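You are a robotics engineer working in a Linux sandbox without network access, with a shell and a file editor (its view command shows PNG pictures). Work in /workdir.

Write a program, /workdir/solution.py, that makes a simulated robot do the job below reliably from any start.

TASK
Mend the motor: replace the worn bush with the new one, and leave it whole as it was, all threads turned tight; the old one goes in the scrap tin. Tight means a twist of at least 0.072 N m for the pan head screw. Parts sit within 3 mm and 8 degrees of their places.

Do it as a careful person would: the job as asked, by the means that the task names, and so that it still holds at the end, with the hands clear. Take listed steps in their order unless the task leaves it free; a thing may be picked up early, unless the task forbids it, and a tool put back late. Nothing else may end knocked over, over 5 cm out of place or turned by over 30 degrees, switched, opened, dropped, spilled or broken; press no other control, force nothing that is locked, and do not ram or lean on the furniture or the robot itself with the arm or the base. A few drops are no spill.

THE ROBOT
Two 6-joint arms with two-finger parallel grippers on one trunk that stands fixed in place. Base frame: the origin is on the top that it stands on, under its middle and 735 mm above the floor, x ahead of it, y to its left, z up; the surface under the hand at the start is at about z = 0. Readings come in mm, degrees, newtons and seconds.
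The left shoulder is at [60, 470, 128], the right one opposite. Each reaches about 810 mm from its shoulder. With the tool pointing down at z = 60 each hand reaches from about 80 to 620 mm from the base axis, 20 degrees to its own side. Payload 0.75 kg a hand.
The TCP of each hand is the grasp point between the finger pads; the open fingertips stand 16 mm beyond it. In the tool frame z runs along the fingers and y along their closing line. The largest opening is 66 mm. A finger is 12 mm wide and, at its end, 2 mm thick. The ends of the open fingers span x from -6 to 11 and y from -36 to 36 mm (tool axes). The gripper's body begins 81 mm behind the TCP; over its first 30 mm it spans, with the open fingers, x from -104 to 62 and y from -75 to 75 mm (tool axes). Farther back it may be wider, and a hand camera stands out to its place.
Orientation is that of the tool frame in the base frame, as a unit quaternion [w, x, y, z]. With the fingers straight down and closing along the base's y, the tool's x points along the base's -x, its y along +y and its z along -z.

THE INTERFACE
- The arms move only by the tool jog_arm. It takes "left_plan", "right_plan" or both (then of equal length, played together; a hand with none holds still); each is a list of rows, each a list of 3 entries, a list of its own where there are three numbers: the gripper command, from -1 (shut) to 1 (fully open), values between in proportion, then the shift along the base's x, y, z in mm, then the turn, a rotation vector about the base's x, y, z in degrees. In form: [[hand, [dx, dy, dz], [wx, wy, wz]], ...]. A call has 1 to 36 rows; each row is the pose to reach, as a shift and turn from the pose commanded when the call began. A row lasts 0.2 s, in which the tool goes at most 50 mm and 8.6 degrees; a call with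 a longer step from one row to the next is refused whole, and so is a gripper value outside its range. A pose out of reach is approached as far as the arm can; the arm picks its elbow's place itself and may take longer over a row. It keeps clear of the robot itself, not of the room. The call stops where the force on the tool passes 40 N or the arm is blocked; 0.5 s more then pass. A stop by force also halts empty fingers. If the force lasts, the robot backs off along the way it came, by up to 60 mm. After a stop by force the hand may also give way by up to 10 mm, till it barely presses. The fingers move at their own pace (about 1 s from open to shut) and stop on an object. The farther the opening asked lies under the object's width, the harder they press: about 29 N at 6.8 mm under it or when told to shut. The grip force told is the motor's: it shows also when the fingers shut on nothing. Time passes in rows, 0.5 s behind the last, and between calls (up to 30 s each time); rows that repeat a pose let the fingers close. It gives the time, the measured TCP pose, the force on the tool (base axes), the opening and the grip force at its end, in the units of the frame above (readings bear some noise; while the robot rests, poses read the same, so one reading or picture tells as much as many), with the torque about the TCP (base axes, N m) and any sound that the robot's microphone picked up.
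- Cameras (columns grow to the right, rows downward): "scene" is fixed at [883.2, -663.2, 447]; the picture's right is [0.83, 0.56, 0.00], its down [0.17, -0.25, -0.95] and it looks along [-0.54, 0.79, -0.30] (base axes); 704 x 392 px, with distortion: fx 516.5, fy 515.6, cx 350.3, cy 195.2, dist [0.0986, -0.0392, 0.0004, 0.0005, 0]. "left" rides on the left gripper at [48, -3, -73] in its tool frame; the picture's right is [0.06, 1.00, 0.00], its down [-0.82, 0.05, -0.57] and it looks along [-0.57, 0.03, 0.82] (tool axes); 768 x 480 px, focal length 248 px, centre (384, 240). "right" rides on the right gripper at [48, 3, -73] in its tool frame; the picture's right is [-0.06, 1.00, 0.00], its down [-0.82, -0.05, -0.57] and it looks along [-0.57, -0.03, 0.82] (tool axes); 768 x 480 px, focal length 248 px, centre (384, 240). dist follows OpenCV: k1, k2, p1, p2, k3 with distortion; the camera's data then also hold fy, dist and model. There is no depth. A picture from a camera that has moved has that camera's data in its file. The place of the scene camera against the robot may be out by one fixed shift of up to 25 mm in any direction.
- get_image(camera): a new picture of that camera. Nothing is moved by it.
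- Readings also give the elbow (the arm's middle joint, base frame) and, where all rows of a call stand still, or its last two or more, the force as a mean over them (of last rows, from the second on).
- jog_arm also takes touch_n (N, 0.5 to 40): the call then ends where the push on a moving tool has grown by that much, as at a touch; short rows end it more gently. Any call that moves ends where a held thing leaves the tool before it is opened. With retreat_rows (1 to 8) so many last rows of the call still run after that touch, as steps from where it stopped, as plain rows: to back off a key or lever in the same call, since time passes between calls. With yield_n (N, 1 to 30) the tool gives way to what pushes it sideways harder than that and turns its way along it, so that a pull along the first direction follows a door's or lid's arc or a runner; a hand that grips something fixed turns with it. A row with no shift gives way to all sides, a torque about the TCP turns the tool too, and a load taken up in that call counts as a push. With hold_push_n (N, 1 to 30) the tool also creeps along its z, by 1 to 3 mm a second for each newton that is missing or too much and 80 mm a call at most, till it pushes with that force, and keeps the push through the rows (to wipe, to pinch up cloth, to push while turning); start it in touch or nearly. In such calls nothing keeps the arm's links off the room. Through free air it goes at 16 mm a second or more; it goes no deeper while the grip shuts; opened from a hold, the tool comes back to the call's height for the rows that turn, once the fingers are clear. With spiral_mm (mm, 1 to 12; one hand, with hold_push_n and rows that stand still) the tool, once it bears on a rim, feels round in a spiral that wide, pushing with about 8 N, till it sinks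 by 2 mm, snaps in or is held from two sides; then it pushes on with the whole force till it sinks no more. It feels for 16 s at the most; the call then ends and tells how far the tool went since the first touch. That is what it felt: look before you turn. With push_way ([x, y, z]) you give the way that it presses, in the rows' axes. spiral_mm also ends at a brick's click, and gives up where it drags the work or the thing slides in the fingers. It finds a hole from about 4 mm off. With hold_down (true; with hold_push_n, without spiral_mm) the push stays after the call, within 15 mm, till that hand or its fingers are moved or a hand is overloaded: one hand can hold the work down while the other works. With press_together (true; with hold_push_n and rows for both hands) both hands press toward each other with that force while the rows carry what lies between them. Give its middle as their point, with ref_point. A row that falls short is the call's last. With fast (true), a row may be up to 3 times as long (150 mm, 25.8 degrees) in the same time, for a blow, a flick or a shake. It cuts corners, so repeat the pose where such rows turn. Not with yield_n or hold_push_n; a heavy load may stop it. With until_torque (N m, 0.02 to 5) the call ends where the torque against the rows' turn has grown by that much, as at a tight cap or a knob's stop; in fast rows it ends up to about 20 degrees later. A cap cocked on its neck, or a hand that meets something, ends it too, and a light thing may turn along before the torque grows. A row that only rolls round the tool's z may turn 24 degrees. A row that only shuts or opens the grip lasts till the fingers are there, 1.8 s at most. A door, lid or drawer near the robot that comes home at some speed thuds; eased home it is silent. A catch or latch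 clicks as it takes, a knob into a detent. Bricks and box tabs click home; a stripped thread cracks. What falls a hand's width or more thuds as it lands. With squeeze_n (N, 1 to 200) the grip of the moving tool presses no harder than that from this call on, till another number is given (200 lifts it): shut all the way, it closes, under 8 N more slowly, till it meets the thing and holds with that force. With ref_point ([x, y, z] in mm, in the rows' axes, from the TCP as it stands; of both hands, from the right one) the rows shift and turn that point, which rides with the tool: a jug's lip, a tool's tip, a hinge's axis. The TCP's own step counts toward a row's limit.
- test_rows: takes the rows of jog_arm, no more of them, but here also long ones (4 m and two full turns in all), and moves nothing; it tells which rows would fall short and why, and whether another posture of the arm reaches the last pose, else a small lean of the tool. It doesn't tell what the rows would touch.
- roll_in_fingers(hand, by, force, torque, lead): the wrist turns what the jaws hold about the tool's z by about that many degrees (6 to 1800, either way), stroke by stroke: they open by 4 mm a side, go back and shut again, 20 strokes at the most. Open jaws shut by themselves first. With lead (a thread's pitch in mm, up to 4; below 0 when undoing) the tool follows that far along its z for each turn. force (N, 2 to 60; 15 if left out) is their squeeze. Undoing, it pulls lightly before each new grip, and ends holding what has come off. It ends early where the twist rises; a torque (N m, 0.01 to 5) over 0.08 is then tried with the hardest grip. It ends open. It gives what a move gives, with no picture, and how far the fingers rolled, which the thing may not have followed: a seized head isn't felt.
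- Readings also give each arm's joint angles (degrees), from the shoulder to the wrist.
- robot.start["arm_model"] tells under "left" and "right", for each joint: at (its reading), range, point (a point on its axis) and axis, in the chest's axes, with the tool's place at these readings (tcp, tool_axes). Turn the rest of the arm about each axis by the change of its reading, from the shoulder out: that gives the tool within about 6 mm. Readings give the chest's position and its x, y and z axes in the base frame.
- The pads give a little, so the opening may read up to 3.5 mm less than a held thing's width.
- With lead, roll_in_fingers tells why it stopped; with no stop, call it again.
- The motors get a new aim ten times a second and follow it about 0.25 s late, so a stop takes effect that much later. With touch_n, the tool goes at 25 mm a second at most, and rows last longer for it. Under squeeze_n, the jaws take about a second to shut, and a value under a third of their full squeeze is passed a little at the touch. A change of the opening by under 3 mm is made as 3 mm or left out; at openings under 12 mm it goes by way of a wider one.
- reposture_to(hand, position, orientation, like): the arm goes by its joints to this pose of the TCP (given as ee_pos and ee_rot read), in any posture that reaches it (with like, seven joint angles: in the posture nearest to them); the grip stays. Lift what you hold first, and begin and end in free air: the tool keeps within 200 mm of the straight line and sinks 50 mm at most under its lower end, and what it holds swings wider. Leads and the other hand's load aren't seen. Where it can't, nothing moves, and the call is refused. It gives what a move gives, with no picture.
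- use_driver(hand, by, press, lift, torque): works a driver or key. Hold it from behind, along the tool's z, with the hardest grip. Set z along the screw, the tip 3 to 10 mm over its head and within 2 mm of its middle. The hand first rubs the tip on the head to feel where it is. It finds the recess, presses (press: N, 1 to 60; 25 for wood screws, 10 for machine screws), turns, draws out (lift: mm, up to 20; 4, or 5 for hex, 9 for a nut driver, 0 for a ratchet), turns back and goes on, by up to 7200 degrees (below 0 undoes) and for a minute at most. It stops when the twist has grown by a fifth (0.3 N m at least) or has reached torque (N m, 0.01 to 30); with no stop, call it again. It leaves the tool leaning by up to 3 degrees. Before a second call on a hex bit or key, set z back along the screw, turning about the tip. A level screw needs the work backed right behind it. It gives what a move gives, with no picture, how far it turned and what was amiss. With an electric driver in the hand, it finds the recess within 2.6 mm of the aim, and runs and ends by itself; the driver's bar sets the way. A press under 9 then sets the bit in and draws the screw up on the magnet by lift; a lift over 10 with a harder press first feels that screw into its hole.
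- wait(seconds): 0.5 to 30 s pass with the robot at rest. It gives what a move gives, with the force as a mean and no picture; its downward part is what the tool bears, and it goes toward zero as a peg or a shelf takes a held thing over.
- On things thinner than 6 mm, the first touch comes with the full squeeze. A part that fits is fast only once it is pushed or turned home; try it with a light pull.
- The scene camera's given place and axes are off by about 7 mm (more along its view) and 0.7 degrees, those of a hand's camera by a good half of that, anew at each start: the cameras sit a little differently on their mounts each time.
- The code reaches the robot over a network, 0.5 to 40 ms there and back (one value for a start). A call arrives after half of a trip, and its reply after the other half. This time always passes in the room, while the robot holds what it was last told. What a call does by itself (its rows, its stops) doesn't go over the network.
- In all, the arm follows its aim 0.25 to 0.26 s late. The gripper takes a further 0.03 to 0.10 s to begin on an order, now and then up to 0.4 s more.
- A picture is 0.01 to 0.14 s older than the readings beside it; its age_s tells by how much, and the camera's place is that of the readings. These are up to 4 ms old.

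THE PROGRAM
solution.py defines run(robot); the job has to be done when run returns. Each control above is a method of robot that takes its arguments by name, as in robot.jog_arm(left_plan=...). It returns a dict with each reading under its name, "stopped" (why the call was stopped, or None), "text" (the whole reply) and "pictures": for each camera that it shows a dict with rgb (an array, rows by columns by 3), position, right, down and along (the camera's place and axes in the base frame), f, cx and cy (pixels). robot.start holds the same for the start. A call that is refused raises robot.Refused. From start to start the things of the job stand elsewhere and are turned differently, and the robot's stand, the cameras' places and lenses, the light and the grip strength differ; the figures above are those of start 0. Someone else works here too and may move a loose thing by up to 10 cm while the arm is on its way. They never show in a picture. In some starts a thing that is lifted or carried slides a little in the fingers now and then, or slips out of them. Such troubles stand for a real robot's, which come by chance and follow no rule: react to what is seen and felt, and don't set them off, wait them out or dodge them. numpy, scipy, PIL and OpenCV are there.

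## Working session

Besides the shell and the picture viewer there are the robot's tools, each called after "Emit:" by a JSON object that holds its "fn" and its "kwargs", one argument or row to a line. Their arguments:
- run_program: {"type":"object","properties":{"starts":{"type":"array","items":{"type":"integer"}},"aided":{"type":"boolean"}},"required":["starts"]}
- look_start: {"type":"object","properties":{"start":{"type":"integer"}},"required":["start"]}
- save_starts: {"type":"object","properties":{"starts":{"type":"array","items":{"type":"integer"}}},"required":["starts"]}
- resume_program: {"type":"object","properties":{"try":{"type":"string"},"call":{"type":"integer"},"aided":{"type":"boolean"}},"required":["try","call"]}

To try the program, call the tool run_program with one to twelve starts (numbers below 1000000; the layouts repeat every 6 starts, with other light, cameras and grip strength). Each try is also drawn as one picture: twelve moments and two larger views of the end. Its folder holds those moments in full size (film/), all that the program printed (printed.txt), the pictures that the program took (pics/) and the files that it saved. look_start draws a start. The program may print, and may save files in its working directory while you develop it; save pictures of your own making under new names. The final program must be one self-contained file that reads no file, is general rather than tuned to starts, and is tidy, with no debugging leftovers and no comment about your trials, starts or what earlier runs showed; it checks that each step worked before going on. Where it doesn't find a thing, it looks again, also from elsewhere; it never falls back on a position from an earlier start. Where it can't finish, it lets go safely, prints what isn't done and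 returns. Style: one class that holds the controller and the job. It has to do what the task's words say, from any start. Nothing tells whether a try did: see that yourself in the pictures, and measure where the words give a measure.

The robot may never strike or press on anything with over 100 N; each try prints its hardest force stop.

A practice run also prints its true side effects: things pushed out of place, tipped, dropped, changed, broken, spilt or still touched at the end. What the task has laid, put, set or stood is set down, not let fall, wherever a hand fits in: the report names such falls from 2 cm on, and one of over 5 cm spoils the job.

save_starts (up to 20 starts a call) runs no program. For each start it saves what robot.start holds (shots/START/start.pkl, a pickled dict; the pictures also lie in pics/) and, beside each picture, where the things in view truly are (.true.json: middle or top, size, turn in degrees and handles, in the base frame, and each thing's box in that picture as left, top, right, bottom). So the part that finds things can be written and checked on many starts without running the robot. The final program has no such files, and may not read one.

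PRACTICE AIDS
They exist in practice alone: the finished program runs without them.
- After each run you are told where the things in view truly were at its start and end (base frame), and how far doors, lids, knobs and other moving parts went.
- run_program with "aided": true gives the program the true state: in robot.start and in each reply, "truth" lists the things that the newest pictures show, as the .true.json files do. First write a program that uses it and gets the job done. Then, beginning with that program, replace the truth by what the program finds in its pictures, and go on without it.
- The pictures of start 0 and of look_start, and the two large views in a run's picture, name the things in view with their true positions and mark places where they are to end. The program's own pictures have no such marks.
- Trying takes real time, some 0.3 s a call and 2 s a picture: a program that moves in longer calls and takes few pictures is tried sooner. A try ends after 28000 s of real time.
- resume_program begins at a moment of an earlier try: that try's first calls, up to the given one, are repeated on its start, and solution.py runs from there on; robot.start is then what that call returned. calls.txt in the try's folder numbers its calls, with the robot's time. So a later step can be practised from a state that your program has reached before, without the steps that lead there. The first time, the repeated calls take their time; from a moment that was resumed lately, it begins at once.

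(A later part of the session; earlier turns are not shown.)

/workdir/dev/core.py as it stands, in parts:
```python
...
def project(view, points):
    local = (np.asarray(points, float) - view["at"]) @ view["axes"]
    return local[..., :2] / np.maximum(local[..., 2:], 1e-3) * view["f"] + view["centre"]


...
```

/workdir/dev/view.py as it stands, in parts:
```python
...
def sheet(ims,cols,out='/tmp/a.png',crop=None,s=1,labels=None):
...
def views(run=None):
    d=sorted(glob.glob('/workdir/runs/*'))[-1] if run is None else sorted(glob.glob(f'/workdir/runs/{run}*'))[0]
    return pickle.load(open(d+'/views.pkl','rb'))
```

```bash
cd /workdir; sed -n 420,800p dev/core.py
```

```text
        across, corners = np.arange(-5, 5.01, 0.25), []
        for (upper, lower), (back, inner), side in zip(guess.reshape(2, 2, 2), unit(flanks), (-1, 1)):
            ends = np.array([[upper + 6 * back, upper + 45 * back],
                             [upper + 0.15 * (lower - upper), upper + 0.85 * (lower - upper)],
                             [lower + 3 * inner, lower + 22 * inner]])
            points = ends[:, :1] + (ends[:, 1:] - ends[:, :1]) * np.linspace(0, 1, 16)[:, None]
            normals = unit(ends[:, 1:] - ends[:, :1])[..., ::-1] * [-1, 1]
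            normals *= np.sign(np.sum(normals * (ends[:, :1] - (upper + lower) / 2 - [15 * side, 5]), -1))[..., None]
            contrast = sample(tone, shifts + points + 2.5 * normals) - sample(tone, shifts + points - 2.5 * normals)
            points = points + shifts[np.clip(contrast, -1, 0.7).mean((1, 2)).argmax(), 0]
            lines = []
            for line, normal in zip(points, normals):
                slope = np.gradient(sample(grey, line[:, None] + normal * across[:, None]), axis=1)
                slope = cv2.GaussianBlur(slope, (9, 1), 2)
                weight = np.clip(slope - 0.5 * slope.max(1, keepdims=True), 0, None) + 1e-9
                edge = line + normal * (weight @ across / weight.sum(1))[:, None]
                fit = cv2.fitLine(edge.astype(np.float32), cv2.DIST_HUBER, 0, 0.01, 0.01).ravel()
                if np.std(edge @ [-fit[1], fit[0]]) > 0.35:
                    return None
                lines.append([-fit[1], fit[0], fit[1] * fit[2] - fit[0] * fit[3]])
            for first, second in zip(lines, lines[1:]):
                corner = np.cross(first, second)
                corners.append(corner[:2] / corner[2])
        return np.array(corners)

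    def calibrate(self, hand, fingertips, sightings, motor):
        """Fits the arm's joint offsets and its camera's mount to fingertips and vents. Gives the motor's place."""
        spread = np.array([1, 1, 1, 3, 3, 6, 3, 3, 3, 0.4, 0.4, 0.4, 20, 20, 1e-3, 10])

        def misfit(values):
            errors, place = values[:12], motor + values[12:]
            parts = [values / spread]
            for view, corners in fingertips:
                view = self.place_camera(view, errors)
                tips = project(view, view["tcp"] + self.tip_corners(view["gap"]) @ view["tool"].T)
                parts.append((tips - corners).ravel() / 0.15)
            for view, points, pixels in sightings:
                world = points @ about_z(place[3]).T + place[:3]
                parts.append((project(self.place_camera(view, errors), world) - pixels).ravel() / np.sqrt(len(points) * 0.03))
            return np.concatenate(parts)

        fit = least_squares(misfit, np.r_[self.errors[hand], np.zeros(4)], loss="soft_l1", f_scale=2.0, x_scale="jac")
        self.errors[hand] = fit.x[:12]
        self.log("calib" if len(sightings) > 5 else "  calib", hand, fit.x[:12], motor + fit.x[12:], np.abs(fit.fun[16:24]).max(), np.std(fit.fun[24:]) if sightings else "")
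        return motor + fit.x[12:]

    def find_vents(self, view):
        grey = cv2.GaussianBlur(view["rgb"].min(2), (0, 0), 0.5)
        ground = cv2.morphologyEx(grey, cv2.MORPH_CLOSE, cv2.getStructuringElement(cv2.MORPH_ELLIPSE, (31, 31)))
        dark = (grey < 0.66 * ground) & (ground > 0.55 * np.percentile(grey, 99.5))
        _, _, boxes, centres = cv2.connectedComponentsWithStats(dark.astype(np.uint8), connectivity=4)
        area = boxes[:, 4]
        return centres[(area > 6) & (area < 700) & (area > 0.4 * boxes[:, 2] * boxes[:, 3])]

    def find_cap(self, view, z, near=None):
        """Finds the cap by its vents. Gives its top's middle, its axes, the vents matched and their pixels."""
        pixels = self.find_vents(view)
        seen = on_level(view, pixels, z)[:, :2]
        keep = np.linalg.norm(seen - (view["at"] if near is None else near)[:2], axis=1) < (450 if near is None else 70)
        pixels, seen = pixels[keep], seen[keep]
        if len(seen) < 12:
            return None
        crowd = (np.linalg.norm(seen[:, None] - seen, axis=2) < 30).sum(1)
        middle = seen[crowd.argmax()]
        best = (0, None, None)
        for scale in (0.94, 1.0, 1.06):
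            for yaw in np.arange(-45, 45, 2.0):
                votes = (seen[:, None] - scale * (VENTS @ about_z(yaw).T)[:, :2] - middle).reshape(-1, 2)
                tally = np.histogram2d(*votes.T, bins=140, range=[[-70, 70]] * 2)[0]
                tally = cv2.GaussianBlur(tally, (0, 0), 1.1)
                if tally.max() > best[0]:
                    best = (tally.max(), middle + np.array(np.unravel_index(tally.argmax(), tally.shape)) - 69.5, yaw, scale)
        _, centre, yaw, scale = best
        centre = view["at"] + (np.r_[centre, z] - view["at"]) / scale
        values = np.r_[centre, 0, 0, 0]

        def vents(values):
            return project(view, values[:3] + VENTS @ (turn(values[3:]) @ about_z(yaw)).T)

        for gate in (5, 3.5, 2, 1.5):
            apart = np.linalg.norm(vents(values)[:, None] - pixels, axis=2)
            found = apart.min(1) < gate
            if found.sum() < 12:
                return None
            matched = pixels[apart.argmin(1)[found]]
            values = least_squares(lambda v: np.r_[(vents(v)[found] - matched).ravel(), v[3:5] * 0.05], values,
                                   loss="soft_l1", f_scale=0.4).x
        return values[:3], turn(values[3:]) @ about_z(yaw), VENTS[found], matched

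    def sight_posts(self, view):
        """Places the open motor by the dark holes of its posts; tells whether they were seen."""
        steps = np.arange(-10, 10.1, 0.25)
        grid = np.stack(np.meshgrid(steps, steps, [0.0]), -1)[:, :, 0]
        radius = np.linalg.norm(grid, axis=-1)[18:-18, 18:-18]
        hole, rim = radius < 2.3, (radius > 3.3) & (radius < 5.5)
        template = (rim / rim.sum() - hole / hole.sum()).astype(np.float32)
        spokes = polar(SCREW_CIRCLE, np.array(SCREW_ANGLES) + self.motor[3])
        rows, shifts = [], []
        for spoke in spokes:
            patch = sample(view["rgb"].mean(2), project(view, np.r_[self.motor[:2], POST_Z] + spoke + grid))
            match = cv2.matchTemplate(patch.astype(np.float32), template, cv2.TM_CCOEFF_NORMED)
            peak = np.unravel_index(match.argmax(), match.shape)
            self.log("  post", match.max(), np.array(peak[::-1]) / 4 - 4.5)
            if match.max() > 0.6:
                weight = np.clip(match - 0.8 * match.max(), 0, None)
                rows += [[1, 0, -np.radians(spoke[1])], [0, 1, np.radians(spoke[0])]]
                shifts += [weight.sum(side) @ steps[22:-22] / weight.sum() for side in (0, 1)]
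        if len(rows) < 4:
            return False
        shift = np.linalg.lstsq(np.array(rows + [[0, 0, 0.3]]), np.r_[shifts, 0], rcond=None)[0]
        self.log("posts", len(rows) // 2, shift, rows @ shift - shifts)
        if np.abs(rows @ shift - shifts).max() > 0.8:
            return False
        self.motor[[0, 1, 3]] += shift
        return True

    def fit_ring(self, view, ring, foot, spread, axis=UP):
        """Fits a ring's outline to the picture's edges. Gives its foot, its axis and the share of the outline found."""
        image, across = cv2.GaussianBlur(view["rgb"], (0, 0), 0.7), np.arange(-4, 4.01, 0.125)
        values = np.zeros(6)

        def placed(values):
            return foot + values[:3], turn([*values[3:5], 0]) @ axis, values[5]

        for width in (3.0, 1.5, 1.0):
            pixels, normals = ring_outline(view, ring, *placed(values))
            step, level = contrast(image, pixels[:, None] + normals[:, None] * across[:, None], 0.7 * normals[:, None])
            best = (step * np.exp(-0.25 * (across / width) ** 2)).argmax(1)
            edges = pixels + normals * across[best, None]
            weight = np.clip((step / level)[np.arange(len(best)), best] / 0.15, 0, 1)
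            fit = least_squares(lambda v: np.r_[np.sum((ring_outline(view, ring, *placed(v))[0] - edges) * normals, 1)
                                                * weight / 0.4, v / np.r_[spread, 0.3]], values, loss="cauchy")
            values = fit.x
        return *placed(values)[:2], np.mean((np.abs(fit.fun[:-6]) < 2 * weight) & (weight > 0.3))

    def find_ring(self, view, ring, near, reach):
        """The foot of a ring that stands upright within reach of a place and on its level, or None."""
        image = cv2.GaussianBlur(view["rgb"], (0, 0), 1.0)
        steps = np.arange(-reach, reach + 0.1, max(1.0, reach / 75))
        feet = near + np.stack(np.meshgrid(steps, steps, [0.0]), -1).reshape(-1, 3)
        pixels, normals = ring_outline(view, ring, feet)
        step, level = contrast(image, pixels, 1.5 * normals)
        score = np.sqrt(np.clip(step / level, 0, 0.4)).mean(1)
        for other, place in self.places.items():
            if other != ring:
                score[np.linalg.norm(feet - place, axis=1) < 25] = 0
        for _ in range(4):
            guess = feet[score.argmax()]
            foot, _, share = self.fit_ring(view, ring, guess, [3, 3, 0.01, 0.01, 0.01])
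            facing = bearing(view["at"] - foot) + np.arange(-50, 51, 10)
            wall, board = (np.log(np.median(colours(image, project(view, foot + polar(radius, angles, z))), 0) + 25)
                           for radius, angles, z in ((ring.radius, facing, ring.height / 2), (ring.radius + 25, np.arange(0, 360, 15), 0)))
            self.log("ring", ring.name, foot, score.max(), share, np.diff(board - wall), (wall - board).mean())
            if share > 0.78 and score.max() > 0.4:
                return foot
            score[np.linalg.norm(feet - guess, axis=1) < ring.radius] = 0
        return None

    # ---------------------------------------------------------------- screws

    def screw_place(self, angle):
        return self.motor[:3] + polar(SCREW_CIRCLE, angle + self.motor[3])

    def rolled(self, aim, start, end, step=23):
        count = int(abs(end - start) / step) + 1
        return [np.r_[aim[:5], angle] for angle in np.linspace(start, end, count + 1)[1:]]

    def height_tap(self, hand, rise):
        """The shoulder's aim for one row that moves the tool up by about this much."""
        joints = self.joints[hand]
        step = rise / self.forward(hand, joints)[2][2, 1]
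        band = self.band(hand, joints)[:, 1] + self.band_shift[hand][:, 1]
        return joints[1] + band.mean() + np.sign(step) * 0.6 * (band[1] - band[0]) + 1.4 * step

    def sight_cap(self, hand):
        found = self.find_cap(self.look(hand), CAP_Z, self.motor[:3])
        if found is not None:
            self.log("cap moved", found[0] - self.motor[:3], turn_of(found[1]), len(found[2]))
            self.motor[:2] = found[0][:2]
            self.motor[3] += wrap(bearing(found[1][:, 0]) - self.motor[3], 90)
        return found

    def straddle_screw(self, hand, angle, risen):
        """Brings the open fingers down round a screw's head. Gives the joints and the lean there, and whether
        the screw lies behind the shaft, where the arm is stretched and the fingers have little room."""
        place = self.screw_place(angle)
        far = (place - self.motor[:3]) @ unit(place - self.shoulder[hand]) > SCREW_CIRCLE / 2
        lean = self.least_lean(hand, place + UP, 593.0 if far else 583.0)
        middle = wrap(bearing(self.attitude(hand, place, lean).T @ (place - self.on_shaft(SHAFT_Z))), 180 if far else 360)
        self.set_gap(hand, 19)
        if np.linalg.norm((self.pose(hand)[0] - place)[:2]) > 12:
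            self.rise(hand, CAP_Z + 60)
            high = place + 60 * UP
            self.travel(hand, high, lean, middle)
            self.sight_cap(hand)
            place = self.screw_place(angle)
        near = place + (risen + 9) * UP
        axes = self.attitude(hand, near, max(lean, self.least_lean(hand, near)), middle)
        self.glide(hand, near, axes, step=12)
        self.settle(hand, near, axes, within=1.2, height=3.0)
        axes = self.attitude(hand, place, lean, middle)
        low = place + (1.5 + risen / 2) * UP
        self.glide(hand, low, axes, step=3, free=False)
        offsets = self.errors[hand][:6]
        joints = self.inverse(hand, low - axes @ TIP, axes, self.joints[hand] + offsets)[0] - offsets
        self.log("screw", angle, place, lean, middle, self.pose(hand)[0] - place)
        return joints, lean, far

    def turn_screw(self, hand, angle, way, total, risen, torque=None):
        """Turns a screw in (way 1) or out (-1) by strokes of the wrist, and gives how far it went.

        With a torque the strokes take the hardest grip and end early: going in once the screw has twice
        withstood that torque, going out once it no longer does. Gives None if that never happens."""
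        done, stalls = 0.0, 0
        for _ in range(10):
            joints, lean, far = self.straddle_screw(hand, angle, np.clip(risen - way * done / 360 * PITCH, 0, THREAD_LENGTH))
            start, end = joints[5] + way * np.array([-1, 1]) * (27 if far else 50)
            rest = joints + (self.band(hand, joints) + self.band_shift[hand]).mean(0)
            if far:
                rest[1:3] += 0.5
            floor = CAP_Z + 7 * np.sin(np.radians(lean))
            held, ended, misses, at = False, False, 0, self.aim[hand][5]
            while misses < 2:
                top = CAP_Z + 2.5 + 0.8 * np.clip(risen - way * done / 360 * PITCH, 0, THREAD_LENGTH)
                z = self.pose(hand)[0][2]
                aims = [np.r_[rest[:5], at]]
                if held and torque:
                    stalled = not self.send(hand, self.rolled(rest, at, end, 8), until_torque=torque)
                    self.log("torque", torque, stalled, self.joints[hand][5] - at, z - floor, self.gap(hand))
                    stalls += stalled and z > floor + 0.2
                    ended = stalls >= 2 if way > 0 else not stalled
                    aims = [np.r_[rest[:5], self.aim[hand][5]]] + self.rolled(rest, self.aim[hand][5], end) + [np.r_[rest[:5], end]]
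                elif held:
                    aims += self.rolled(rest, at, end) + [np.r_[rest[:5], end]]
                if held:
                    done, at = done + abs(end - at) - STROKE_LOSS, end
                gaps = [(self.grip[hand] + 1) * FULL_GAP / 2] * len(aims)
                if ended or done >= total:
                    aims += [aims[-1]] + self.rolled(rest, at, joints[5])
                    self.send(hand, aims, gaps + [15] * (len(aims) - len(gaps)))
                    self.set_gap(hand, 19)
                    return done if ended or not torque else None
                aims += [aims[-1]] + self.rolled(rest, at, start)
                at, closing = start, np.r_[rest[:5], start]
                if z > floor + 0.8 * (top - floor) or (way > 0 and not far and z < floor + 0.4):
                    aims += [np.r_[rest[0], self.height_tap(hand, floor + 0.45 * (top - floor) - z), closing[2:]], closing]
                aims += [closing, closing]
                gaps += [15] * (len(aims) - len(gaps)) + [0 if torque else 5.5]
                if not self.send(hand, aims + [closing], gaps):
                    break
                held = 6.9 < self.gap(hand) < 10.5 and self.reading[hand + "_gripper_force"] > 8.5
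                misses = 0 if held else misses + 1
                self.log("  " if held else "miss", f"{done:.0f} top {top - CAP_Z:.1f}", self.pose(hand)[0] - self.screw_place(angle), self.gap(hand), self.reading[hand + "_gripper_force"])
            self.set_gap(hand, 15)
            self.send(hand, self.rolled(self.aim[hand], self.aim[hand][5], joints[5]))
            self.set_gap(hand, 19)
            self.rise(hand, CAP_Z + 24)
            self.sight_cap(hand)
        raise Unfinished("a screw's head could not be gripped")

    def undo_screw(self, hand, angle):
        done = self.turn_screw(hand, angle, -1, 900, 0.0, LOOSE)
        if done is None:
            raise Unfinished("a screw does not come loose")
        self.turn_screw(hand, angle, -1, THREAD_LENGTH / PITCH * 360 + 300, 0.0)

    def tighten_screw(self, hand, angle):
        self.turn_screw(hand, angle, 1, THREAD_LENGTH / PITCH * 360, THREAD_LENGTH)
        if self.turn_screw(hand, angle, 1, 1500, 0.0, TIGHT) is None:
            raise Unfinished("a screw does not get tight")

    # ---------------------------------------------------------------- rings

    def on_shaft(self, z):
        return np.r_[self.motor[:2], z]

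    def holds(self, hand, width):
        return width - 5 < self.gap(hand) < width + 2

    def go_over(self, hand, place, lean, roll=0.0):
        """Takes the fingertips up, across and down to a place, high enough to clear the motor if they pass it."""
        origin = self.pose(hand)[0]
        way = origin + np.linspace(0, 1, 20)[:, None] * (place - origin)
        height = SAFE_Z if hand == "right" or np.linalg.norm(way[:, :2] - self.motor[:2], axis=1).min() < 120 else LOW_Z
        if np.linalg.norm((place - origin)[:2]) > 20 or abs(self.lean_and_roll(hand)[1] - roll) > 20:
            self.rise(hand, height, step=25.0)
            self.travel(hand, np.r_[place[:2], max(height, place[2])], lean, roll)
        self.travel(hand, place, lean, roll)

    def grasp(self, hand, place, axes, width, squeeze):
        """Lowers the open fingers round an upright thing and shuts them. Tells whether they hold it."""
        self.set_gap(hand, width + 15)
        self.glide(hand, place + 13 * UP, axes, PAD, step=12)
        self.settle(hand, place + 13 * UP, axes, PAD, within=2.0, height=4.0)
        self.glide(hand, place + UP / 2, axes, PAD, step=4, free=False)
        self.settle(hand, place + UP / 2, axes, PAD, within=1.0, height=0.9, tries=8)
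        self.set_gap(hand, 0, squeeze_n=squeeze)
        return self.holds(hand, width)

    def let_go(self, hand, width):
        self.set_gap(hand, width + 13, squeeze_n=200)
        self.rise(hand, self.pose(hand)[0][2] + 30)

    def in_tool(self, hand, place):
        position, axes = self.pose(hand, np.zeros(3))
        return axes.T @ (place - position)

    def take_ring(self, hand, ring, foot):
        """Grips a standing ring. Gives its foot and its axis in the tool's frame, or None."""
        if not self.grasp(hand, foot + ring.hold * UP, self.attitude(hand, foot, ring.lean), 2 * ring.radius, ring.squeeze):
            self.log("GRASP MISSED", ring.name, self.gap(hand))
            self.let_go(hand, 2 * ring.radius)
            return None
        view = self.look(hand)
        guess = foot - view["tool"][:, 1] * self.in_tool(hand, foot)[1]
        seen, _, share = self.fit_ring(view, ring, guess, [2, 2, 0.01, 0.01, 0.01])
        self.log("took", ring.name, self.in_tool(hand, guess), self.in_tool(hand, seen), share, self.gap(hand), self.reading[hand + "_gripper_force"])
        return Held(ring, self.in_tool(hand, seen if share > 0.5 else guess) * [1, 0, 1], view["tool"].T @ UP)

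    def upright(self, hand, axis, place):
        """The tool's axes over a place that put a held thing's axis upright."""
        axes = self.attitude(hand, place)
        normal = np.cross(axes @ axis, UP)
        return turn(unit(normal + 1e-12) * np.degrees(np.arcsin(np.linalg.norm(normal)))) @ axes

    def carry(self, hand, held, place, height):
        """Carries a ring up to a height, across and down till its foot is at a place. Tells whether it is still held."""
        origin = self.pose(hand, held.foot)[0]
        for way in (np.r_[origin[:2], height], np.r_[place[:2], height], place):
            if np.linalg.norm(way - self.pose(hand, held.foot)[0]) > 5:
                self.glide(hand, way, self.upright(hand, held.axis, way), held.foot, step=18)
            if not self.holds(hand, 2 * held.ring.radius):
                self.log("LOST", held.ring.name, self.pose(hand)[0])
                return False
        return True

    def set_down(self, hand, held, place, height):
        """Stands a ring at a place; tells whether it stayed in the fingers till there."""
        if not self.carry(hand, held, place + 12 * UP, height):
            return False
        self.glide(hand, place - 2.5 * UP, self.upright(hand, held.axis, place), held.foot, step=3, free=False)
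        self.log("set down", held.ring.name, self.pose(hand, held.foot)[0] - place, self.reading[hand + "_ft_force"])
        self.let_go(hand, 2 * held.ring.radius)
        return True

    def locate(self, hand, ring, near):
        """Finds a ring on the board: from close above the place where it should be, else from higher up and all round."""
        self.set_gap(hand, FULL_GAP)
        for shift in (None, (0, 0), (-50, 40), (-50, -40), (30, 0)):
            rough = near
            if shift is not None:
                self.go_over(hand, np.r_[near[:2] + shift, SAFE_Z], 5.0)
                rough = self.find_ring(self.look(hand), ring, near, 130)
            if rough is not None:
                self.go_over(hand, np.r_[rough[:2], LOW_Z], ring.lean)
                foot = self.find_ring(self.look(hand), ring, rough, 20)
                if foot is not None:
                    return foot
        raise Unfinished(f"the {ring.name} was not found")

    def pick_up(self, hand, ring):
        for _ in range(4):
            self.places[ring] = self.locate(hand, ring, self.places[ring])
            held = self.take_ring(hand, ring, self.places[ring])
            if held:
                return held
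        raise Unfinished(f"the {ring.name} could not be gripped")

    def sight_shaft(self, hand, lean, roll=0.0):
        for shift in (0.0, 15.0, 30.0):
            self.go_over(hand, self.on_shaft(SHAFT_Z + 20) - shift * unit((self.motor[:3] - self.shoulder[hand]) * [1, 1, 0]), lean, roll)
            view = self.look(hand)
            if self.sight_posts(view):
                return view
        raise Unfinished("the open motor was not made out")

    def take_off(self, hand, ring, place):
        """Draws a ring off the shaft and stands it on the board."""
        for _ in range(3):
            self.set_gap(hand, 2 * ring.radius + 15)
            self.sight_shaft(hand, ring.lean)
```

```bash
cd /workdir; sed -n 800,1130p dev/core.py
```

```text
            self.sight_shaft(hand, ring.lean)
            held = self.take_ring(hand, ring, self.on_shaft(ring.seat))
            if held:
                self.glide(hand, self.on_shaft(SHAFT_Z + 8), None, held.foot, step=6, free=False)
                if self.holds(hand, 2 * ring.radius):
                    break
                self.log("LOST on shaft", ring.name)
                self.let_go(hand, 2 * ring.radius)
        else:
            raise Unfinished(f"the {ring.name} does not come off the shaft")
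        self.places[ring] = place
        self.set_down(hand, held, place, SHAFT_Z + 14)
        self.places[ring] = self.locate(hand, ring, place)

    def stir(self, hand, place, axes, point, radius):
        """Carries a point of the tool once round a place and back to it."""
        circle = place + polar(radius, np.arange(0, 361, 45))
        return self.follow(hand, [(way, axes) for way in [*circle, place]], point, free=False)

    def press_down(self, hand, place, axes, point, limit, radii):
        """Lowers a point of the tool toward a place, stirring while it stays above a height. Tells whether it got below."""
        self.glide(hand, place, axes, point, step=2.5, free=False)
        for radius in radii:
            self.log("pressing", radius, self.pose(hand, point)[0] - np.r_[place[:2], limit], self.reading[hand + "_ft_force"], self.gap(hand))
            if self.pose(hand, point)[0][2] < limit:
                return True
            self.stir(hand, place - UP, axes, point, radius)
        return self.pose(hand, point)[0][2] < limit

    def has_slid(self, view, held):
        expected, axis = view["tcp"] + view["tool"] @ held.foot, view["tool"] @ held.axis
        foot, seen_axis, share = self.fit_ring(view, held.ring, expected, [2, 2, 0.01, 3, 3], axis)
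        top = held.ring.height * (seen_axis - axis) + foot - expected
        self.log("in hand", held.ring.name, foot - expected, top, np.degrees(seen_axis - axis), share)
        return np.linalg.norm(top) > 2.0

    def slide_on(self, hand, held):
        """Threads a held ring on the shaft and lowers it to its seat; tells whether it went on."""
        ring, axes = held.ring, self.upright(hand, held.axis, self.motor[:3])
        bore = held.foot + ring.lead * held.axis
        view = self.look(hand)
        self.sight_posts(view)
        if self.has_slid(view, held):
            return False
        self.glide(hand, self.on_shaft(SHAFT_Z + 4), axes, bore, step=5, free=False)
        self.settle(hand, self.on_shaft(SHAFT_Z + 3), axes, bore, within=0.5, height=1.5, tries=10)
        if not self.press_down(hand, self.on_shaft(SHAFT_Z - 8), axes, bore, SHAFT_Z - 5, (0.8, 1.2, 1.6, 2.0)):
            return False
        self.glide(hand, self.on_shaft(ring.seat + 10), axes, held.foot, step=6, free=False)
        if not self.press_down(hand, self.on_shaft(ring.seat - 3), axes, held.foot, ring.seat + 1.8, (0.6, 1.0, 1.4)):
            return False
        self.let_go(hand, 2 * ring.radius)
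        return True

    def put_on(self, hand, ring):
        """Takes a ring from the board and seats it on the shaft."""
        for _ in range(5):
            held = self.pick_up(hand, ring)
            if not self.carry(hand, held, self.on_shaft(SHAFT_Z + 14), SHAFT_Z + 14):
                continue
            if self.slide_on(hand, held):
                view = self.sight_shaft(hand, ring.lean)
                foot, _, share = self.fit_ring(view, ring, self.on_shaft(ring.seat), [0.3, 0.3, 4, 0.01, 0.01])
                self.log("SEATED", ring.name, foot - self.on_shaft(ring.seat), share)
                return
            self.log("AGAIN", ring.name)
            self.set_down(hand, held, self.places[ring], SHAFT_Z + 14)
        raise Unfinished(f"the {ring.name} does not go on the shaft")

    # ---------------------------------------------------------------- cap

    def cap_in_hand(self, hand, view, cap):
        """Corrects the place and axes of the held cap's top in the tool's frame by its vents."""
        top, axes = view["tcp"] + view["tool"] @ cap.top, view["tool"] @ cap.axes
        found = self.find_cap(view, top[2], top)
        if found is None:
            self.log("cap in hand not seen")
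            return cap
        seen = found[1] @ about_z(90 * round(wrap(bearing(axes[:, 0]) - bearing(found[1][:, 0])) / 90))
        self.log("cap in hand", found[0] - top, turn_of(seen @ axes.T), len(found[2]))
        return Cap(view["tool"].T @ (found[0] - view["tcp"]), view["tool"].T @ seen)

    def grip_cap(self, hand, top, yaw):
        place = top + 6 * UP
        axes = about_z(-180 - CAP_ROLL) @ self.attitude(hand, place, CAP_LEAN, 180.0)
        if not self.grasp(hand, place, axes, BOSS_WIDTH - 1.5, 200):
            self.log("CAP MISSED", self.gap(hand))
            self.let_go(hand, BOSS_WIDTH)
            return None
        view = self.look(hand)
        return self.cap_in_hand(hand, view, Cap(self.in_tool(hand, top), view["tool"].T @ about_z(yaw)))

    def take_cap_off(self, hand, place):
        """Lifts the cap off with its loose screws hanging in it and stands it on the board."""
        for _ in range(4):
            self.set_gap(hand, BOSS_WIDTH + 15)
            self.go_over(hand, self.on_shaft(SHAFT_Z + 20), CAP_LEAN, CAP_ROLL)
            self.sight_cap(hand)
            cap = self.grip_cap(hand, self.motor[:3], self.motor[3])
            if cap is None:
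                continue
            top, axes = self.pose(hand, cap.top)
            before = self.reading[hand + "_ft_force"]
            self.glide(hand, top + 16 * UP, axes, cap.top, step=3, free=False)
            self.log("cap lift", self.pose(hand, cap.top)[0] - top, before, self.reading[hand + "_ft_force"])
            self.look(hand)
            if self.pose(hand, cap.top)[0][2] > top[2] + 11:
                break
            self.glide(hand, top - UP, axes, cap.top, step=3, free=False)
            self.let_go(hand, BOSS_WIDTH)
            for angle in SCREW_ANGLES:
                self.turn_screw(hand, angle, -1, 500, THREAD_LENGTH - 1)
        else:
            raise Unfinished("the cap does not come off")
        high = SHAFT_Z + CAP_HEIGHT + 10
        self.glide(hand, self.on_shaft(high), axes, cap.top, step=10, free=False)
        swing = bearing(place - self.shoulder[hand]) - bearing(top - self.shoulder[hand])
        axes, top = about_z(swing) @ axes, place + CAP_HEIGHT * UP
        self.glide(hand, np.r_[top[:2], high], axes, cap.top, step=18)
        self.glide(hand, top + 12 * UP, axes, cap.top, step=15)
        if not self.holds(hand, BOSS_WIDTH - 1.5):
            raise Unfinished("the cap slipped out of the fingers")
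        self.glide(hand, top - 2.5 * UP, axes, cap.top, step=2.5, free=False)
        self.let_go(hand, BOSS_WIDTH + 2)
        return np.r_[top, self.motor[3] + swing]

    def screw_heads(self, view, feet, axis):
        """How far each screw's head is seen from where it is expected, and whether it was seen at all."""
        offsets, shares = [], []
        for foot in feet:
            fits = [self.fit_ring(view, SCREW_HEAD, foot + start, [1.5, 1.5, 0.01, 0.01, 0.01], axis)
                    for start in np.r_[[[0, 0, 0]], polar(1.3, [0, 120, 240])]]
            seen, _, share = max(fits, key=lambda fit: fit[2])
            offsets.append(seen - foot)
            shares.append(share)
        self.log("heads", np.array(offsets)[:, :2].round(1).tolist(), np.array(shares))
        return np.array(offsets), np.array(shares) > 0.7

    def screw_pattern(self, view, cap):
        """The middle and axes of the pattern in which the screws hang in the cap's wide holes, in the tool's frame."""
        top, axes = view["tcp"] + view["tool"] @ cap.top, view["tool"] @ cap.axes
        holes = polar(SCREW_CIRCLE, SCREW_ANGLES)
        offsets, seen = self.screw_heads(view, top + holes @ axes.T, axes[:, 2])
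        offsets = offsets @ axes * seen[:, None] * [1, 1, 0]

        def misses(values):
            return np.linalg.norm(offsets - np.r_[values[:2], 0] - np.radians(values[2]) * np.cross(UP, holes), axis=1) * seen

        values = least_squares(lambda v: np.r_[misses(v) ** 2, 0.05 * v], np.zeros(3)).x
        self.log("pattern", values, misses(values))
        return Cap(cap.top + cap.axes @ np.r_[values[:2], 0], cap.axes @ about_z(values[2]))

    def watch_cap(self, hand):
        """Brings a hand's camera low beside the motor, where it sees all four screws past the boss."""
        side = self.motor[3] + 90 * np.sign(self.shoulder[hand][1])
        axes = about_z(side + 200) @ turn([0, -66, 0]) @ DOWN
        camera = self.motor[:3] + polar(140, side, 50)
        self.set_gap(hand, 4)
        self.glide(hand, camera - 70 * axes[:, 2], axes, CAMERA_AT[hand], step=20)
        self.glide(hand, camera, axes, CAMERA_AT[hand], step=10)
        self.settle(hand, camera, axes, CAMERA_AT[hand], within=2.5, height=4.0, tries=4)

    def dip_cap(self, hand, pattern):
        """Lowers the cap by the smallest taps of the shoulder till its screws reach into the posts.
        While their tips are still clear, the wrist keeps them over the holes."""
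        rest, eagerness = self.aim[hand].copy(), 0.5
        for _ in range(30):
            top, axes = self.pose(hand, pattern.top)
            self.log("tap", eagerness, top - self.motor[:3], wrap(bearing(axes @ pattern.axes[:, 0]) - self.motor[3]))
            if top[2] < CAP_Z + SCREW_REACH - 2.6:
                return
            joints = self.joints[hand]
            if top[2] > CAP_Z + SCREW_REACH + 0.5:
                position, _, jacobian = self.forward(hand, joints + self.errors[hand][:6])
                lever = jacobian[:3, 3:] + np.radians(np.cross(jacobian[3:, 3:].T, top - position)).T
                miss = np.r_[self.motor[:2] - top[:2], wrap(self.motor[3] - bearing(axes @ pattern.axes[:, 0]))]
                rest[3:] += 0.4 * np.linalg.solve(np.r_[lever[:2], jacobian[5:, 3:]], miss)
            rest[1] = joints[1] + (self.band(hand, joints) + self.band_shift[hand]).mean(0)[1]
            self.send(hand, [np.r_[rest[0], self.height_tap(hand, -eagerness), rest[2:]], rest.copy()])
            sunk = top[2] - self.pose(hand, pattern.top)[0][2]
            eagerness += 0.5 * (int(sunk < 0.5) - int(sunk > 1.8))

    def head_profiles(self, hand, view, cap):
        """Upright cuts through the picture at each of the held cap's holes, in quarter millimetres."""
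        top, axes = self.pose(hand, cap.top)
        cuts = []
        for hole in top + polar(SCREW_CIRCLE, SCREW_ANGLES) @ (axes @ cap.axes).T:
            across = unit(np.cross(UP, hole - view["at"]))
            grid = hole + np.arange(-10, 10.1, 0.25)[:, None] * across + np.arange(-5, 14.1, 0.25)[:, None, None] * UP
            cuts.append(sample(view["rgb"].mean(2), project(view, grid)).astype(np.float32))
        return cuts

    def put_cap_on(self, hand, parked):
        """Takes the cap from the board and seats it on the motor, with each screw in its post."""
        self.sight_shaft(hand, CAP_LEAN, CAP_ROLL)
        for _ in range(4):
            self.set_gap(hand, BOSS_WIDTH + 15)
            self.go_over(hand, parked[:3] + 65 * UP, CAP_LEAN, CAP_ROLL)
            found = self.find_cap(self.look(hand), parked[2])
            if found is not None:
                parked = np.r_[found[0][:2], parked[2], parked[3] + wrap(bearing(found[1][:, 0]) - parked[3], 90)]
                cap = self.grip_cap(hand, parked[:3], parked[3])
                if cap:
                    break
        else:
            raise Unfinished("the cap could not be taken up again")
        high = SHAFT_Z + CAP_HEIGHT + 10
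        self.glide(hand, np.r_[parked[:2], high], None, cap.top, step=15)
        axes = about_z(self.motor[3]) @ cap.axes.T
        self.glide(hand, self.on_shaft(high), axes, cap.top, step=18)
        if not self.holds(hand, BOSS_WIDTH - 1.5):
            raise Unfinished("the cap slipped out of the fingers")
        for attempt in range(8):
            self.glide(hand, self.on_shaft(CAP_Z + 20), axes, cap.top, step=8 if attempt == 0 else 3, free=False)
            cap = self.cap_in_hand(hand, self.look(hand), cap)
            axes = about_z(self.motor[3]) @ cap.axes.T
            if self.enter_screws(hand, cap):
                break
            self.stir(hand, self.on_shaft(CAP_Z + 8), axes, cap.top, 1.2)
        else:
            raise Unfinished("the screws do not find their posts")
        if not self.press_down(hand, self.on_shaft(CAP_Z - 3), axes, cap.top, CAP_Z + 1.2, (0.6, 1.0, 1.4)):
            raise Unfinished("the cap does not go home")
        self.let_go(hand, BOSS_WIDTH)

    # ---------------------------------------------------------------- survey

    def withdraw(self, hand):
        """Takes a hand up and out to its own side."""
        self.rise(hand, SAFE_Z)
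        self.travel(hand, np.array([400.0, 330.0 * np.sign(self.shoulder[hand][1]), 230.0]), 0.0, 0.0)

    def find_motor(self):
        for x, y in LOOKOUTS:
            self.travel("right", np.array([x, y, SAFE_Z]), 8.0, 0.0)
            found = self.find_cap(self.look("right"), CAP_Z)
            self.log("lookout", x, y, None if found is None else (found[0], len(found[2])))
            if found is not None and len(found[2]) >= 20:
                return np.r_[found[0][:2], CAP_Z, bearing(found[1][:, 0])]
        raise Unfinished("the motor was not found")

    def learn_arm(self, hand, motor):
        """Calibrates an arm from its fingertips over the bare board and from views of the cap."""
        side = np.sign(self.shoulder[hand][1])
        for dx, dy, z in ((-40, 200, 90), (-20, 240, 70), (-60, 170, 70), (0, 200, 110), (-50, 260, 60), (-30, 180, 130)):
            place = np.r_[motor[:2] + [dx, side * (dy - 20 * (side + 1))], z]
            self.travel(hand, np.r_[place[:2], max(z, self.pose(hand)[0][2])], 0.0, 0.0)
            self.travel(hand, place, 0.0, 0.0)
            view = self.look(hand)
            corners = self.find_fingertips(view)
            self.log("fingertips", hand, corners is not None)
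            if corners is not None:
                break
        else:
            raise Unfinished(f"the {hand} camera does not make out the fingertips")
        fingertips, sightings = [(view, corners)], []
        self.calibrate(hand, fingertips, sightings, motor)
        self.rise(hand, SAFE_Z, step=25.0)
        back = unit((self.shoulder[hand] - motor[:3]) * [1, 1, 0])
        for short, height, lean, roll in CAP_VIEWS[hand]:
            self.travel(hand, motor[:3] + short * back + height * UP, lean, roll)
            view = self.look(hand)
            found = self.find_cap(view, CAP_Z, motor[:3])
            self.log("  vents", None if found is None else len(found[2]))
            if found is not None:
                sightings.append((view, found[2], found[3]))
                motor = self.calibrate(hand, fingertips, sightings, motor)
        if len(sightings) < 4:
            raise Unfinished(f"the {hand} camera does not make out the cap")
        return motor

    def find_tin(self, view):
        """The middle of the red tin's floor, or None."""
        steps = np.arange(-220, 221, 2.0)
        grid = np.r_[view["tcp"][:2], TIN_RIM_Z] + np.stack(np.meshgrid(steps, steps, [0.0]), -1)[:, :, 0]
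        pixels = project(view, grid)
        red, green, blue = np.moveaxis(np.log(colours(view["rgb"], pixels) + 25), -1, 0)
        inside = (np.abs(pixels - view["centre"]) < view["centre"]).all(-1)
        mask = cv2.morphologyEx((inside & (red - green > 0.4) & (red - green > 2.5 * (green - blue))).astype(np.uint8),
                                cv2.MORPH_OPEN, np.ones((3, 3)))
        for outline in sorted(cv2.findContours(mask, cv2.RETR_EXTERNAL, cv2.CHAIN_APPROX_SIMPLE)[0], key=cv2.contourArea)[::-1]:
            middle, sides, _ = cv2.minAreaRect(outline)
            self.log("tin?", grid[0, 0, :2] + 2 * np.array(middle), 2 * np.sort(sides), 4 * cv2.contourArea(outline))
            if np.abs(2 * np.sort(sides) - TIN_SIZE).max() < 16 and 4 * cv2.contourArea(outline) > 0.75 * np.prod(TIN_SIZE):
                return np.r_[grid[0, 0, :2] + 2 * np.array(middle), TIN_FLOOR_Z]
            break
        return None

    def survey(self):
        """Calibrates both arms on the motor, and swings them about their bases till they agree on its place."""
        for hand in HANDS:
            self.fix_aim(hand)
        self.withdraw("left")
        right = self.learn_arm("right", self.find_motor())
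        self.withdraw("right")
        left = self.learn_arm("left", right)
        self.withdraw("left")
        arms = {"left": left[:3] - self.shoulder["left"], "right": right[:3] - self.shoulder["right"]}
        swings = np.degrees(np.linalg.solve(np.c_[np.cross(UP, arms["left"]), np.cross(arms["right"], UP)][:2], (right - left)[:2]))
        for hand, swing in zip(HANDS, swings):
            self.errors[hand][0] += swing * self.chain[hand]["axes"][0, 2]
        self.motor = np.r_[self.shoulder["right"] + about_z(swings[1]) @ arms["right"], right[3] + swings[1]]
        self.log("SURVEY", swings, self.motor)

    def beside_motor(self, dx, dy, z=BOARD_Z):
        return np.r_[self.motor[:2] + [dx, dy], z]

    def locate_tin(self, hand):
        for dx, dy in ((-30, 300), (-30, 220), (-30, 380), (60, 300)):
            self.go_over(hand, self.beside_motor(dx, dy, SAFE_Z), 0.0)
            tin = self.find_tin(self.look(hand))
            if tin is not None:
                return tin
        raise Unfinished("the scrap tin was not found")

    def scrap(self, hand, ring):
        tin = self.locate_tin(hand)
        held = self.pick_up(hand, ring)
        self.carry(hand, held, tin + 40 * UP, 60.0)
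        self.find_tin(self.look(hand))
        self.set_down(hand, held, tin, 56.0)
        del self.places[ring]
        self.set_gap(hand, FULL_GAP)
        self.go_over(hand, tin + 70 * UP, ring.lean)
        self.find_ring(self.look(hand), ring, tin, 20)

    def fetch(self, hand, ring, place):
        held = self.pick_up(hand, ring)
        self.set_down(hand, held, place, 50.0)
        self.places[ring] = self.locate(hand, ring, place)
```

```bash
cd /workdir; cat dev/devtools.py dev/full.py dev/exp23.py; echo ------; cat dev/exp24.py; echo -----; cat dev/an11.py dev/an17.py dev/view.py; cat L; ls runs | tail -20
```

```text
import pickle, time, traceback, glob
np.set_printoptions(precision=2, suppress=True, linewidth=220)
class Counted:
    def __init__(s, r): s.r=r; s.n=0; s.start=r.start; s.Refused=r.Refused; s.truth=None; s.f=None
    def __getattr__(s, k):
        f=getattr(s.r,k)
        def g(**kw):
            o=f(**kw); s.n+=1
            if o.get('truth'): s.truth=o['truth']
            return o
        return g
class Dev(MotorRepair):
    def __init__(s, robot, resume=None):
        s.lf=open('log.txt','w'); s.views=[]; s.rec=[]; s.t0=time.time(); s.verbose=False
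        r=Counted(robot)
        if resume:
            st=pickle.load(open(resume,'rb')); r.n=st.pop('n'); s.__dict__.update(st); s.robot=r; s.places={q:st.get('places',{})[q.name] for q in (SLINGER,FELT,RETAINER,WORN_BUSH,NEW_BUSH) if q.name in st.get('places',{})}
        else: super().__init__(r)
    def log(s,*a):
        if not s.verbose and isinstance(a[0],str) and a[0].startswith('  '): return
        print(f'[{s.robot.n} {s.reading["t"]:.0f}s]',*[round(float(x),2) if isinstance(x,(float,np.floating)) else x for x in a],file=s.lf,flush=True)
    def send(s,hand,aims,gaps=None,**o):
        q0=s.joints[hand].copy(); a0=s.aim[hand].copy(); ok=super().send(hand,aims,gaps,**o); r=s.reading
        s.rec.append(dict(hand=hand,q0=q0,a0=a0,aims=np.array(aims),q=s.joints[hand].copy(),F=r[hand+'_ft_force'],M=r[hand+'_moment'],t=r['t'],ok=ok,n=s.robot.n,gap=s.gap(hand))); return ok
    def look(s,hand):
        v=super().look(hand); v['id']=len(s.views)
        s.views.append(dict(v,rgb=v['rgb'].astype(np.uint8),n=s.robot.n,truth=s.robot.truth,motor=None if s.motor is None else s.motor.copy(),errors=s.errors[hand].copy())); s.log('view',v['id'],hand,'tip',v['tcp']+v['tool']@TIP,'gap',v['gap']); return v
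    def tr(s,*names):
        T=s.robot.truth
        if isinstance(T,dict): T=T.get('things',T)
        return [(t['name'][-8:],t.get('centre'),t.get('yaw'),t.get('tilt')) for t in (T or []) if any(n in t['name'] for n in names) and 'centre' in t]
    def screw_heads_(s,view,feet,axis):
        s.log('true heads',[(t['centre'],t['tilt']) for t in s.robot.truth or [] if ('head' in t['name'] or 'cap' in t['name']) and 'centre' in t]); return super().screw_heads(view,feet,axis)
    def st(s,h,tag=''):
        o=s.reading; p,R=s.pose(h)
        s.log(tag,'tip',p,'z',R[:,2],'q',s.joints[h],'F',o[h+'_ft_force'],'M',o[h+'_moment'],'gap',o[h+'_finger_gap'],o[h+'_gripper_force'],o['stopped'] or '')
    def extra(s):
        return ' | '.join(l for l in s.reading['text'].split('\n') if not l.startswith(('left_','right_','t:','chest')))
    def checkpoint(s,name):
        st={k:v for k,v in s.__dict__.items() if k not in('robot','lf','views','t0','verbose','rec')}; st['n']=s.robot.n
        st['reading']={k:v for k,v in s.reading.items() if k!='pictures'}
        st={k:({kk.name:vv for kk,vv in v.items()} if k=='places' else v) for k,v in st.items()}
        pickle.dump(st,open(f'ck_{name}.pkl','wb')); s.log('CHECKPOINT',name,'call',s.robot.n)
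    def guarded(s,f):
        try: f()
        except Exception: s.log(traceback.format_exc())
        s.log('real',time.time()-s.t0); pickle.dump(s.views,open('views.pkl','wb')); pickle.dump((s.rec,s.chain),open('rec.pkl','wb'))

RESUME=None
def run(robot):
    s=Dev(robot,RESUME); s.guarded(lambda: go(s))
def T(s,*n):
    return [(t['name'][-8:],t['centre'],t['tilt']) for t in s.robot.truth or [] if any(k in t['name'] for k in n) and 'centre' in t]
def go(s):
    R,L='right','left'
    def undo(a): s.undo_screw(R,a)
    def capoff(): s.parked=s.take_cap_off(R,s.beside_motor(50,-230))
    def swap():
        s.withdraw(R); s.places[NEW_BUSH]=s.beside_motor(50,150); s.scrap(L,WORN_BUSH); s.fetch(L,NEW_BUSH,s.beside_motor(-95,95)); s.withdraw(L)
    def end(): s.rise(R,180); s.go_over(R,s.on_shaft(185),12,0); s.sight_cap(R); s.withdraw(R)
    steps=[('cal',s.survey)]+[(f'u{a}',lambda a=a: undo(a)) for a in SCREW_ANGLES]+[('capoff',capoff)]
    steps+=[('off%d'%i,lambda r=r,p=p: s.take_off(R,r,s.beside_motor(*p))) for i,(r,p) in enumerate(((SLINGER,(-55,-150)),(RETAINER,(-45,-215)),(FELT,(-55,-280)),(WORN_BUSH,(-95,95))))]
    steps+=[('swap',swap)]+[('on%d'%i,lambda r=r: s.put_on(R,r)) for i,r in enumerate((NEW_BUSH,FELT,RETAINER,SLINGER))]
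    steps+=[('capon',lambda: s.put_cap_on(R,s.parked))]+[(f't{a}',lambda a=a: s.tighten_screw(R,a)) for a in SCREW_ANGLES]+[('end',end)]
    if not hasattr(s,'step'): s.step=0
    while s.step<len(steps):
        name,f=steps[s.step]; f(); s.step+=1; s.checkpoint(name)
        s.log('TRUTH',T(s,'head','cap','customer') if name[0] in 'cute' else T(s,'bush','felt','retainer','slinger','customer'))
import os
def run(robot):
    gap=robot.start['t']
    s=Dev(robot,'/workdir/runs/041_start%d/ck_on3.pkl'%(1 if robot.start['t']>1260 else 3)); s.guarded(lambda: go(s))
def heads(s):
    T=[t for t in s.robot.truth or [] if 'centre' in t]
    cap=[t for t in T if 'end cap' in t['name']]
    return [(t['centre'],t['tilt']) for t in cap],[(t['centre'][2],t['tilt']) for t in sorted([t for t in T if 'head' in t['name']],key=lambda t: bearing(np.array(t['centre'])-[430,-50,0])%360)]
def go(s):
    hand='right'; parked=s.parked; self=s
    s.sight_shaft(hand, CAP_LEAN, CAP_ROLL)
    self.set_gap(hand, BOSS_WIDTH + 15)
    self.go_over(hand, parked[:3] + 65 * UP, CAP_LEAN, CAP_ROLL)
    found = self.find_cap(self.look(hand), parked[2])
    parked = np.r_[found[0][:2], parked[2], parked[3] + wrap(bearing(found[1][:, 0]) - parked[3], 90)]
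    cap = self.grip_cap(hand, parked[:3], parked[3])
    high = SHAFT_Z + CAP_HEIGHT + 10
    self.glide(hand, np.r_[parked[:2], high], None, cap.top, step=15)
    axes = about_z(self.motor[3]) @ cap.axes.T
    self.glide(hand, self.on_shaft(high), axes, cap.top, step=18)
    self.glide(hand, self.on_shaft(CAP_Z + 22), axes, cap.top, step=8)
    s.st(hand)
    s.watch_cap('left'); s.st('left'); s.robot.get_image(camera='scene')
    s.cap=cap; s.cap=(cap.top,cap.axes); s.checkpoint('watch')
    for k in range(8):
        view=s.look(hand)
        cap=s.cap_in_hand(hand,view,cap)
        pattern=s.screw_pattern(view,cap)
        axes = about_z(self.motor[3]) @ pattern.axes.T
        s.settle(hand, self.on_shaft(CAP_Z + 16), axes, pattern.top, within=0.9, height=2.0)
        v=s.look('left'); s.views[-1].update(cap=s.pose(hand,cap.top)[0],capaxes=s.pose(hand)[1]@cap.axes,kind='hover',cuts=s.head_profiles(hand,v,cap))
        s.dip_cap(hand,pattern)
        v=s.look('left'); s.views[-1].update(cap=s.pose(hand,cap.top)[0],capaxes=s.pose(hand)[1]@cap.axes,kind='peck',cuts=s.head_profiles(hand,v,cap)); s.log('PECK',s.pose(hand,pattern.top)[0]-s.motor[:3],heads(s))
        s.glide(hand,self.on_shaft(CAP_Z + 18),None,pattern.top,step=3,free=False); s.log('up',s.pose(hand,pattern.top)[0]-s.motor[:3])
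------
def run(robot):
    s=Dev(robot,'/workdir/runs/042_start3/ck_watch.pkl'); s.guarded(lambda: go(s))
def go(s):
    h='right'; top=s.cap[0]
    s.hold_here(h); a=s.aim[h].copy()
    for j,step,n in ((5,0.06,40),(5,-0.06,40),(4,0.05,30),(4,-0.05,30),(3,0.05,24),(3,-0.05,24)):
        q0=s.joints[h].copy(); out=[]
        for k in range(n):
            a=a.copy(); a[j]+=step; s.send(h,[a]); out.append(s.joints[h]-q0)
        out=np.array(out); s.log('J',j+1,step)
        for c in range(1,6):
            if np.ptp(out[:,c])>0.12: s.log(' q%d'%(c+1),' '.join('%d'%round(100*x) for x in out[:,c]))
-----
import sys; sys.path.insert(0,'/workdir/dev')
from view import *
from core import *
np.set_printoptions(precision=2,suppress=True,linewidth=200)
class Off(MotorRepair):
    def __init__(s): pass
    def log(s,*a):
        if s.v or not a[0].startswith('  '): print(*[round(float(x),2) if isinstance(x,(float,np.floating)) else x for x in a])
m=Off(); m.v=False
def F(v): return dict(v,rgb=v['rgb'].astype(np.float32))
def draw(v,ring,foot,axis=UP,S=3,h=42):
    px,_=ring_outline(v,ring,foot,axis); c=np.clip(px.mean(0).round().astype(int),h,[768-h,480-h])
    im=cv2.resize(v['rgb'][c[1]-h:c[1]+h,c[0]-h:c[0]+h].astype(np.uint8),None,fx=S,fy=S,interpolation=cv2.INTER_CUBIC)
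    for p in px: cv2.circle(im,tuple(((p-c+h+.5)*S-.5).round().astype(int).tolist()),1,(0,255,0),-1)
    return im
if __name__=='__main__':
  V=views('027')
  for i in (0,1,4,6,10,12,16,18,22,24,25):
    m.motor=V[i]['motor'].copy(); print(i,end=' '); ok=m.sight_posts(F(V[i])); print('   ',ok,m.motor)
  for i,ring,p in ((5,SLINGER,(350,-190,12)),(11,RETAINER,(345,-250,12)),(17,FELT,(340,-310,12)),(23,WORN_BUSH,(345,70,12)),(0,SLINGER,(427,-48,110)),(6,RETAINER,(427,-48,80)),(12,FELT,(427,-48,100)),(18,WORN_BUSH,(427,-48,80)),(24,NEW_BUSH,(480,100,12))):
    m.find_ring(F(V[i]),ring,np.array(p,float),3 if p[2]>20 else 20)
import sys; sys.path.insert(0,'/workdir/dev')
from an11 import *
def score(a,b):
    a=cv2.GaussianBlur(np.log(a+25),(0,0),1.5); b=cv2.GaussianBlur(np.log(b+25),(0,0),1.5)
    t=a[14:42,20:61]
    r=cv2.matchTemplate(b,t,cv2.TM_CCOEFF_NORMED)
    r=r[:,20-12:20+13]
    prof=r.max(1); dz=(np.arange(len(prof))-14)/4
    low=prof[np.abs(dz)<=1.0]; high=prof[(dz>1.6)&(dz<6.5)]
    return low.max(),high.max(),dz[prof.argmax()]
if __name__=='__main__':
  for run in sys.argv[1:]:
    V=[v for v in views(run) if 'cuts' in v]
    for a,b in zip(V[::2],V[1::2]):
        T=[t for t in b['truth'] if 'centre' in t]; H=[t for t in T if 'head' in t['name']]
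        out=[]
        for ang,ca,cb in zip(SCREW_ANGLES,a['cuts'],b['cuts']):
            h=[t for t in H if abs(wrap(bearing(np.array(t['centre'])-[430,-50,0])-ang))<30]
            out.append('%s %.2f/%.2f %+.1f'%('%d,%2d'%(h[0]['centre'][2],h[0]['tilt']) if h else '   ?  ',*score(ca,cb)))
        print('%.1f'%(b['cap'][2]-115),' | '.join(out))
import pickle,sys,numpy as np,cv2,glob
def load(run):
    d=glob.glob(f'/workdir/runs/{int(run):03d}_*')[0] if str(run).isdigit() else run
    return pickle.load(open(d+'/log.pkl','rb'))
def pics(run,name=None): return [e for e in load(run) if e['tag']=='pic' and (name is None or e['name']==name)]
def sheet(ims,cols,out='/tmp/a.png',crop=None,s=1,labels=None):
    L=[]
    for i,im in enumerate(ims):
        if crop: im=im[crop[1]:crop[3],crop[0]:crop[2]]
        if s!=1: im=cv2.resize(im,None,fx=s,fy=s,interpolation=cv2.INTER_CUBIC if s>1 else cv2.INTER_AREA)
        im=np.ascontiguousarray(im)
        cv2.putText(im,str(labels[i] if labels else i),(4,14),0,0.45,(0,255,0),1)
        L.append(im)
    h=max(i.shape[0] for i in L); w=max(i.shape[1] for i in L)
    W=np.zeros((h*((len(L)+cols-1)//cols),w*min(cols,len(L)),3),np.uint8)
    for i,im in enumerate(L): W[(i//cols)*h:(i//cols)*h+im.shape[0],(i%cols)*w:(i%cols)*w+im.shape[1]]=im
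    cv2.imwrite(out,W[:,:,::-1])
def views(run=None):
    d=sorted(glob.glob('/workdir/runs/*'))[-1] if run is None else sorted(glob.glob(f'/workdir/runs/{run}*'))[0]
    return pickle.load(open(d+'/views.pkl','rb'))
#!/bin/bash
cat $(ls -d /workdir/runs/* | tail -1)/log.txt | grep -v "] view" | cut -c1-${1:-330}
034_start8
034_start9
035_start3
036_start3
037_start1
037_start10
037_start3
037_start8
038_start3
039_start3
040_start3
041_start1
041_start10
041_start3
041_start8
042_start3
043_start3
044_start3
045_start3
046_start3
```

```bash
cd /workdir; cat > /tmp/v1.py <<'E'
import sys; sys.path.insert(0,'/workdir/dev')
from an11 import *
V=[v for v in views('045') if 'cuts' in v]
ims=[];lab=[]
for i in (0,1,8,9,10,11,12,13):
    v=V[i]
    c=project(v,v['cap']).astype(int)
    ims.append(v['rgb'][max(0,c[1]-60):c[1]+45,c[0]-120:c[0]+120]); lab.append('%d %s %.1f'%(i,v['kind'],v['cap'][2]-115))
sheet(ims,2,s=3,labels=lab)
E
python3 /tmp/v1.py
```

```text
(no output)
```

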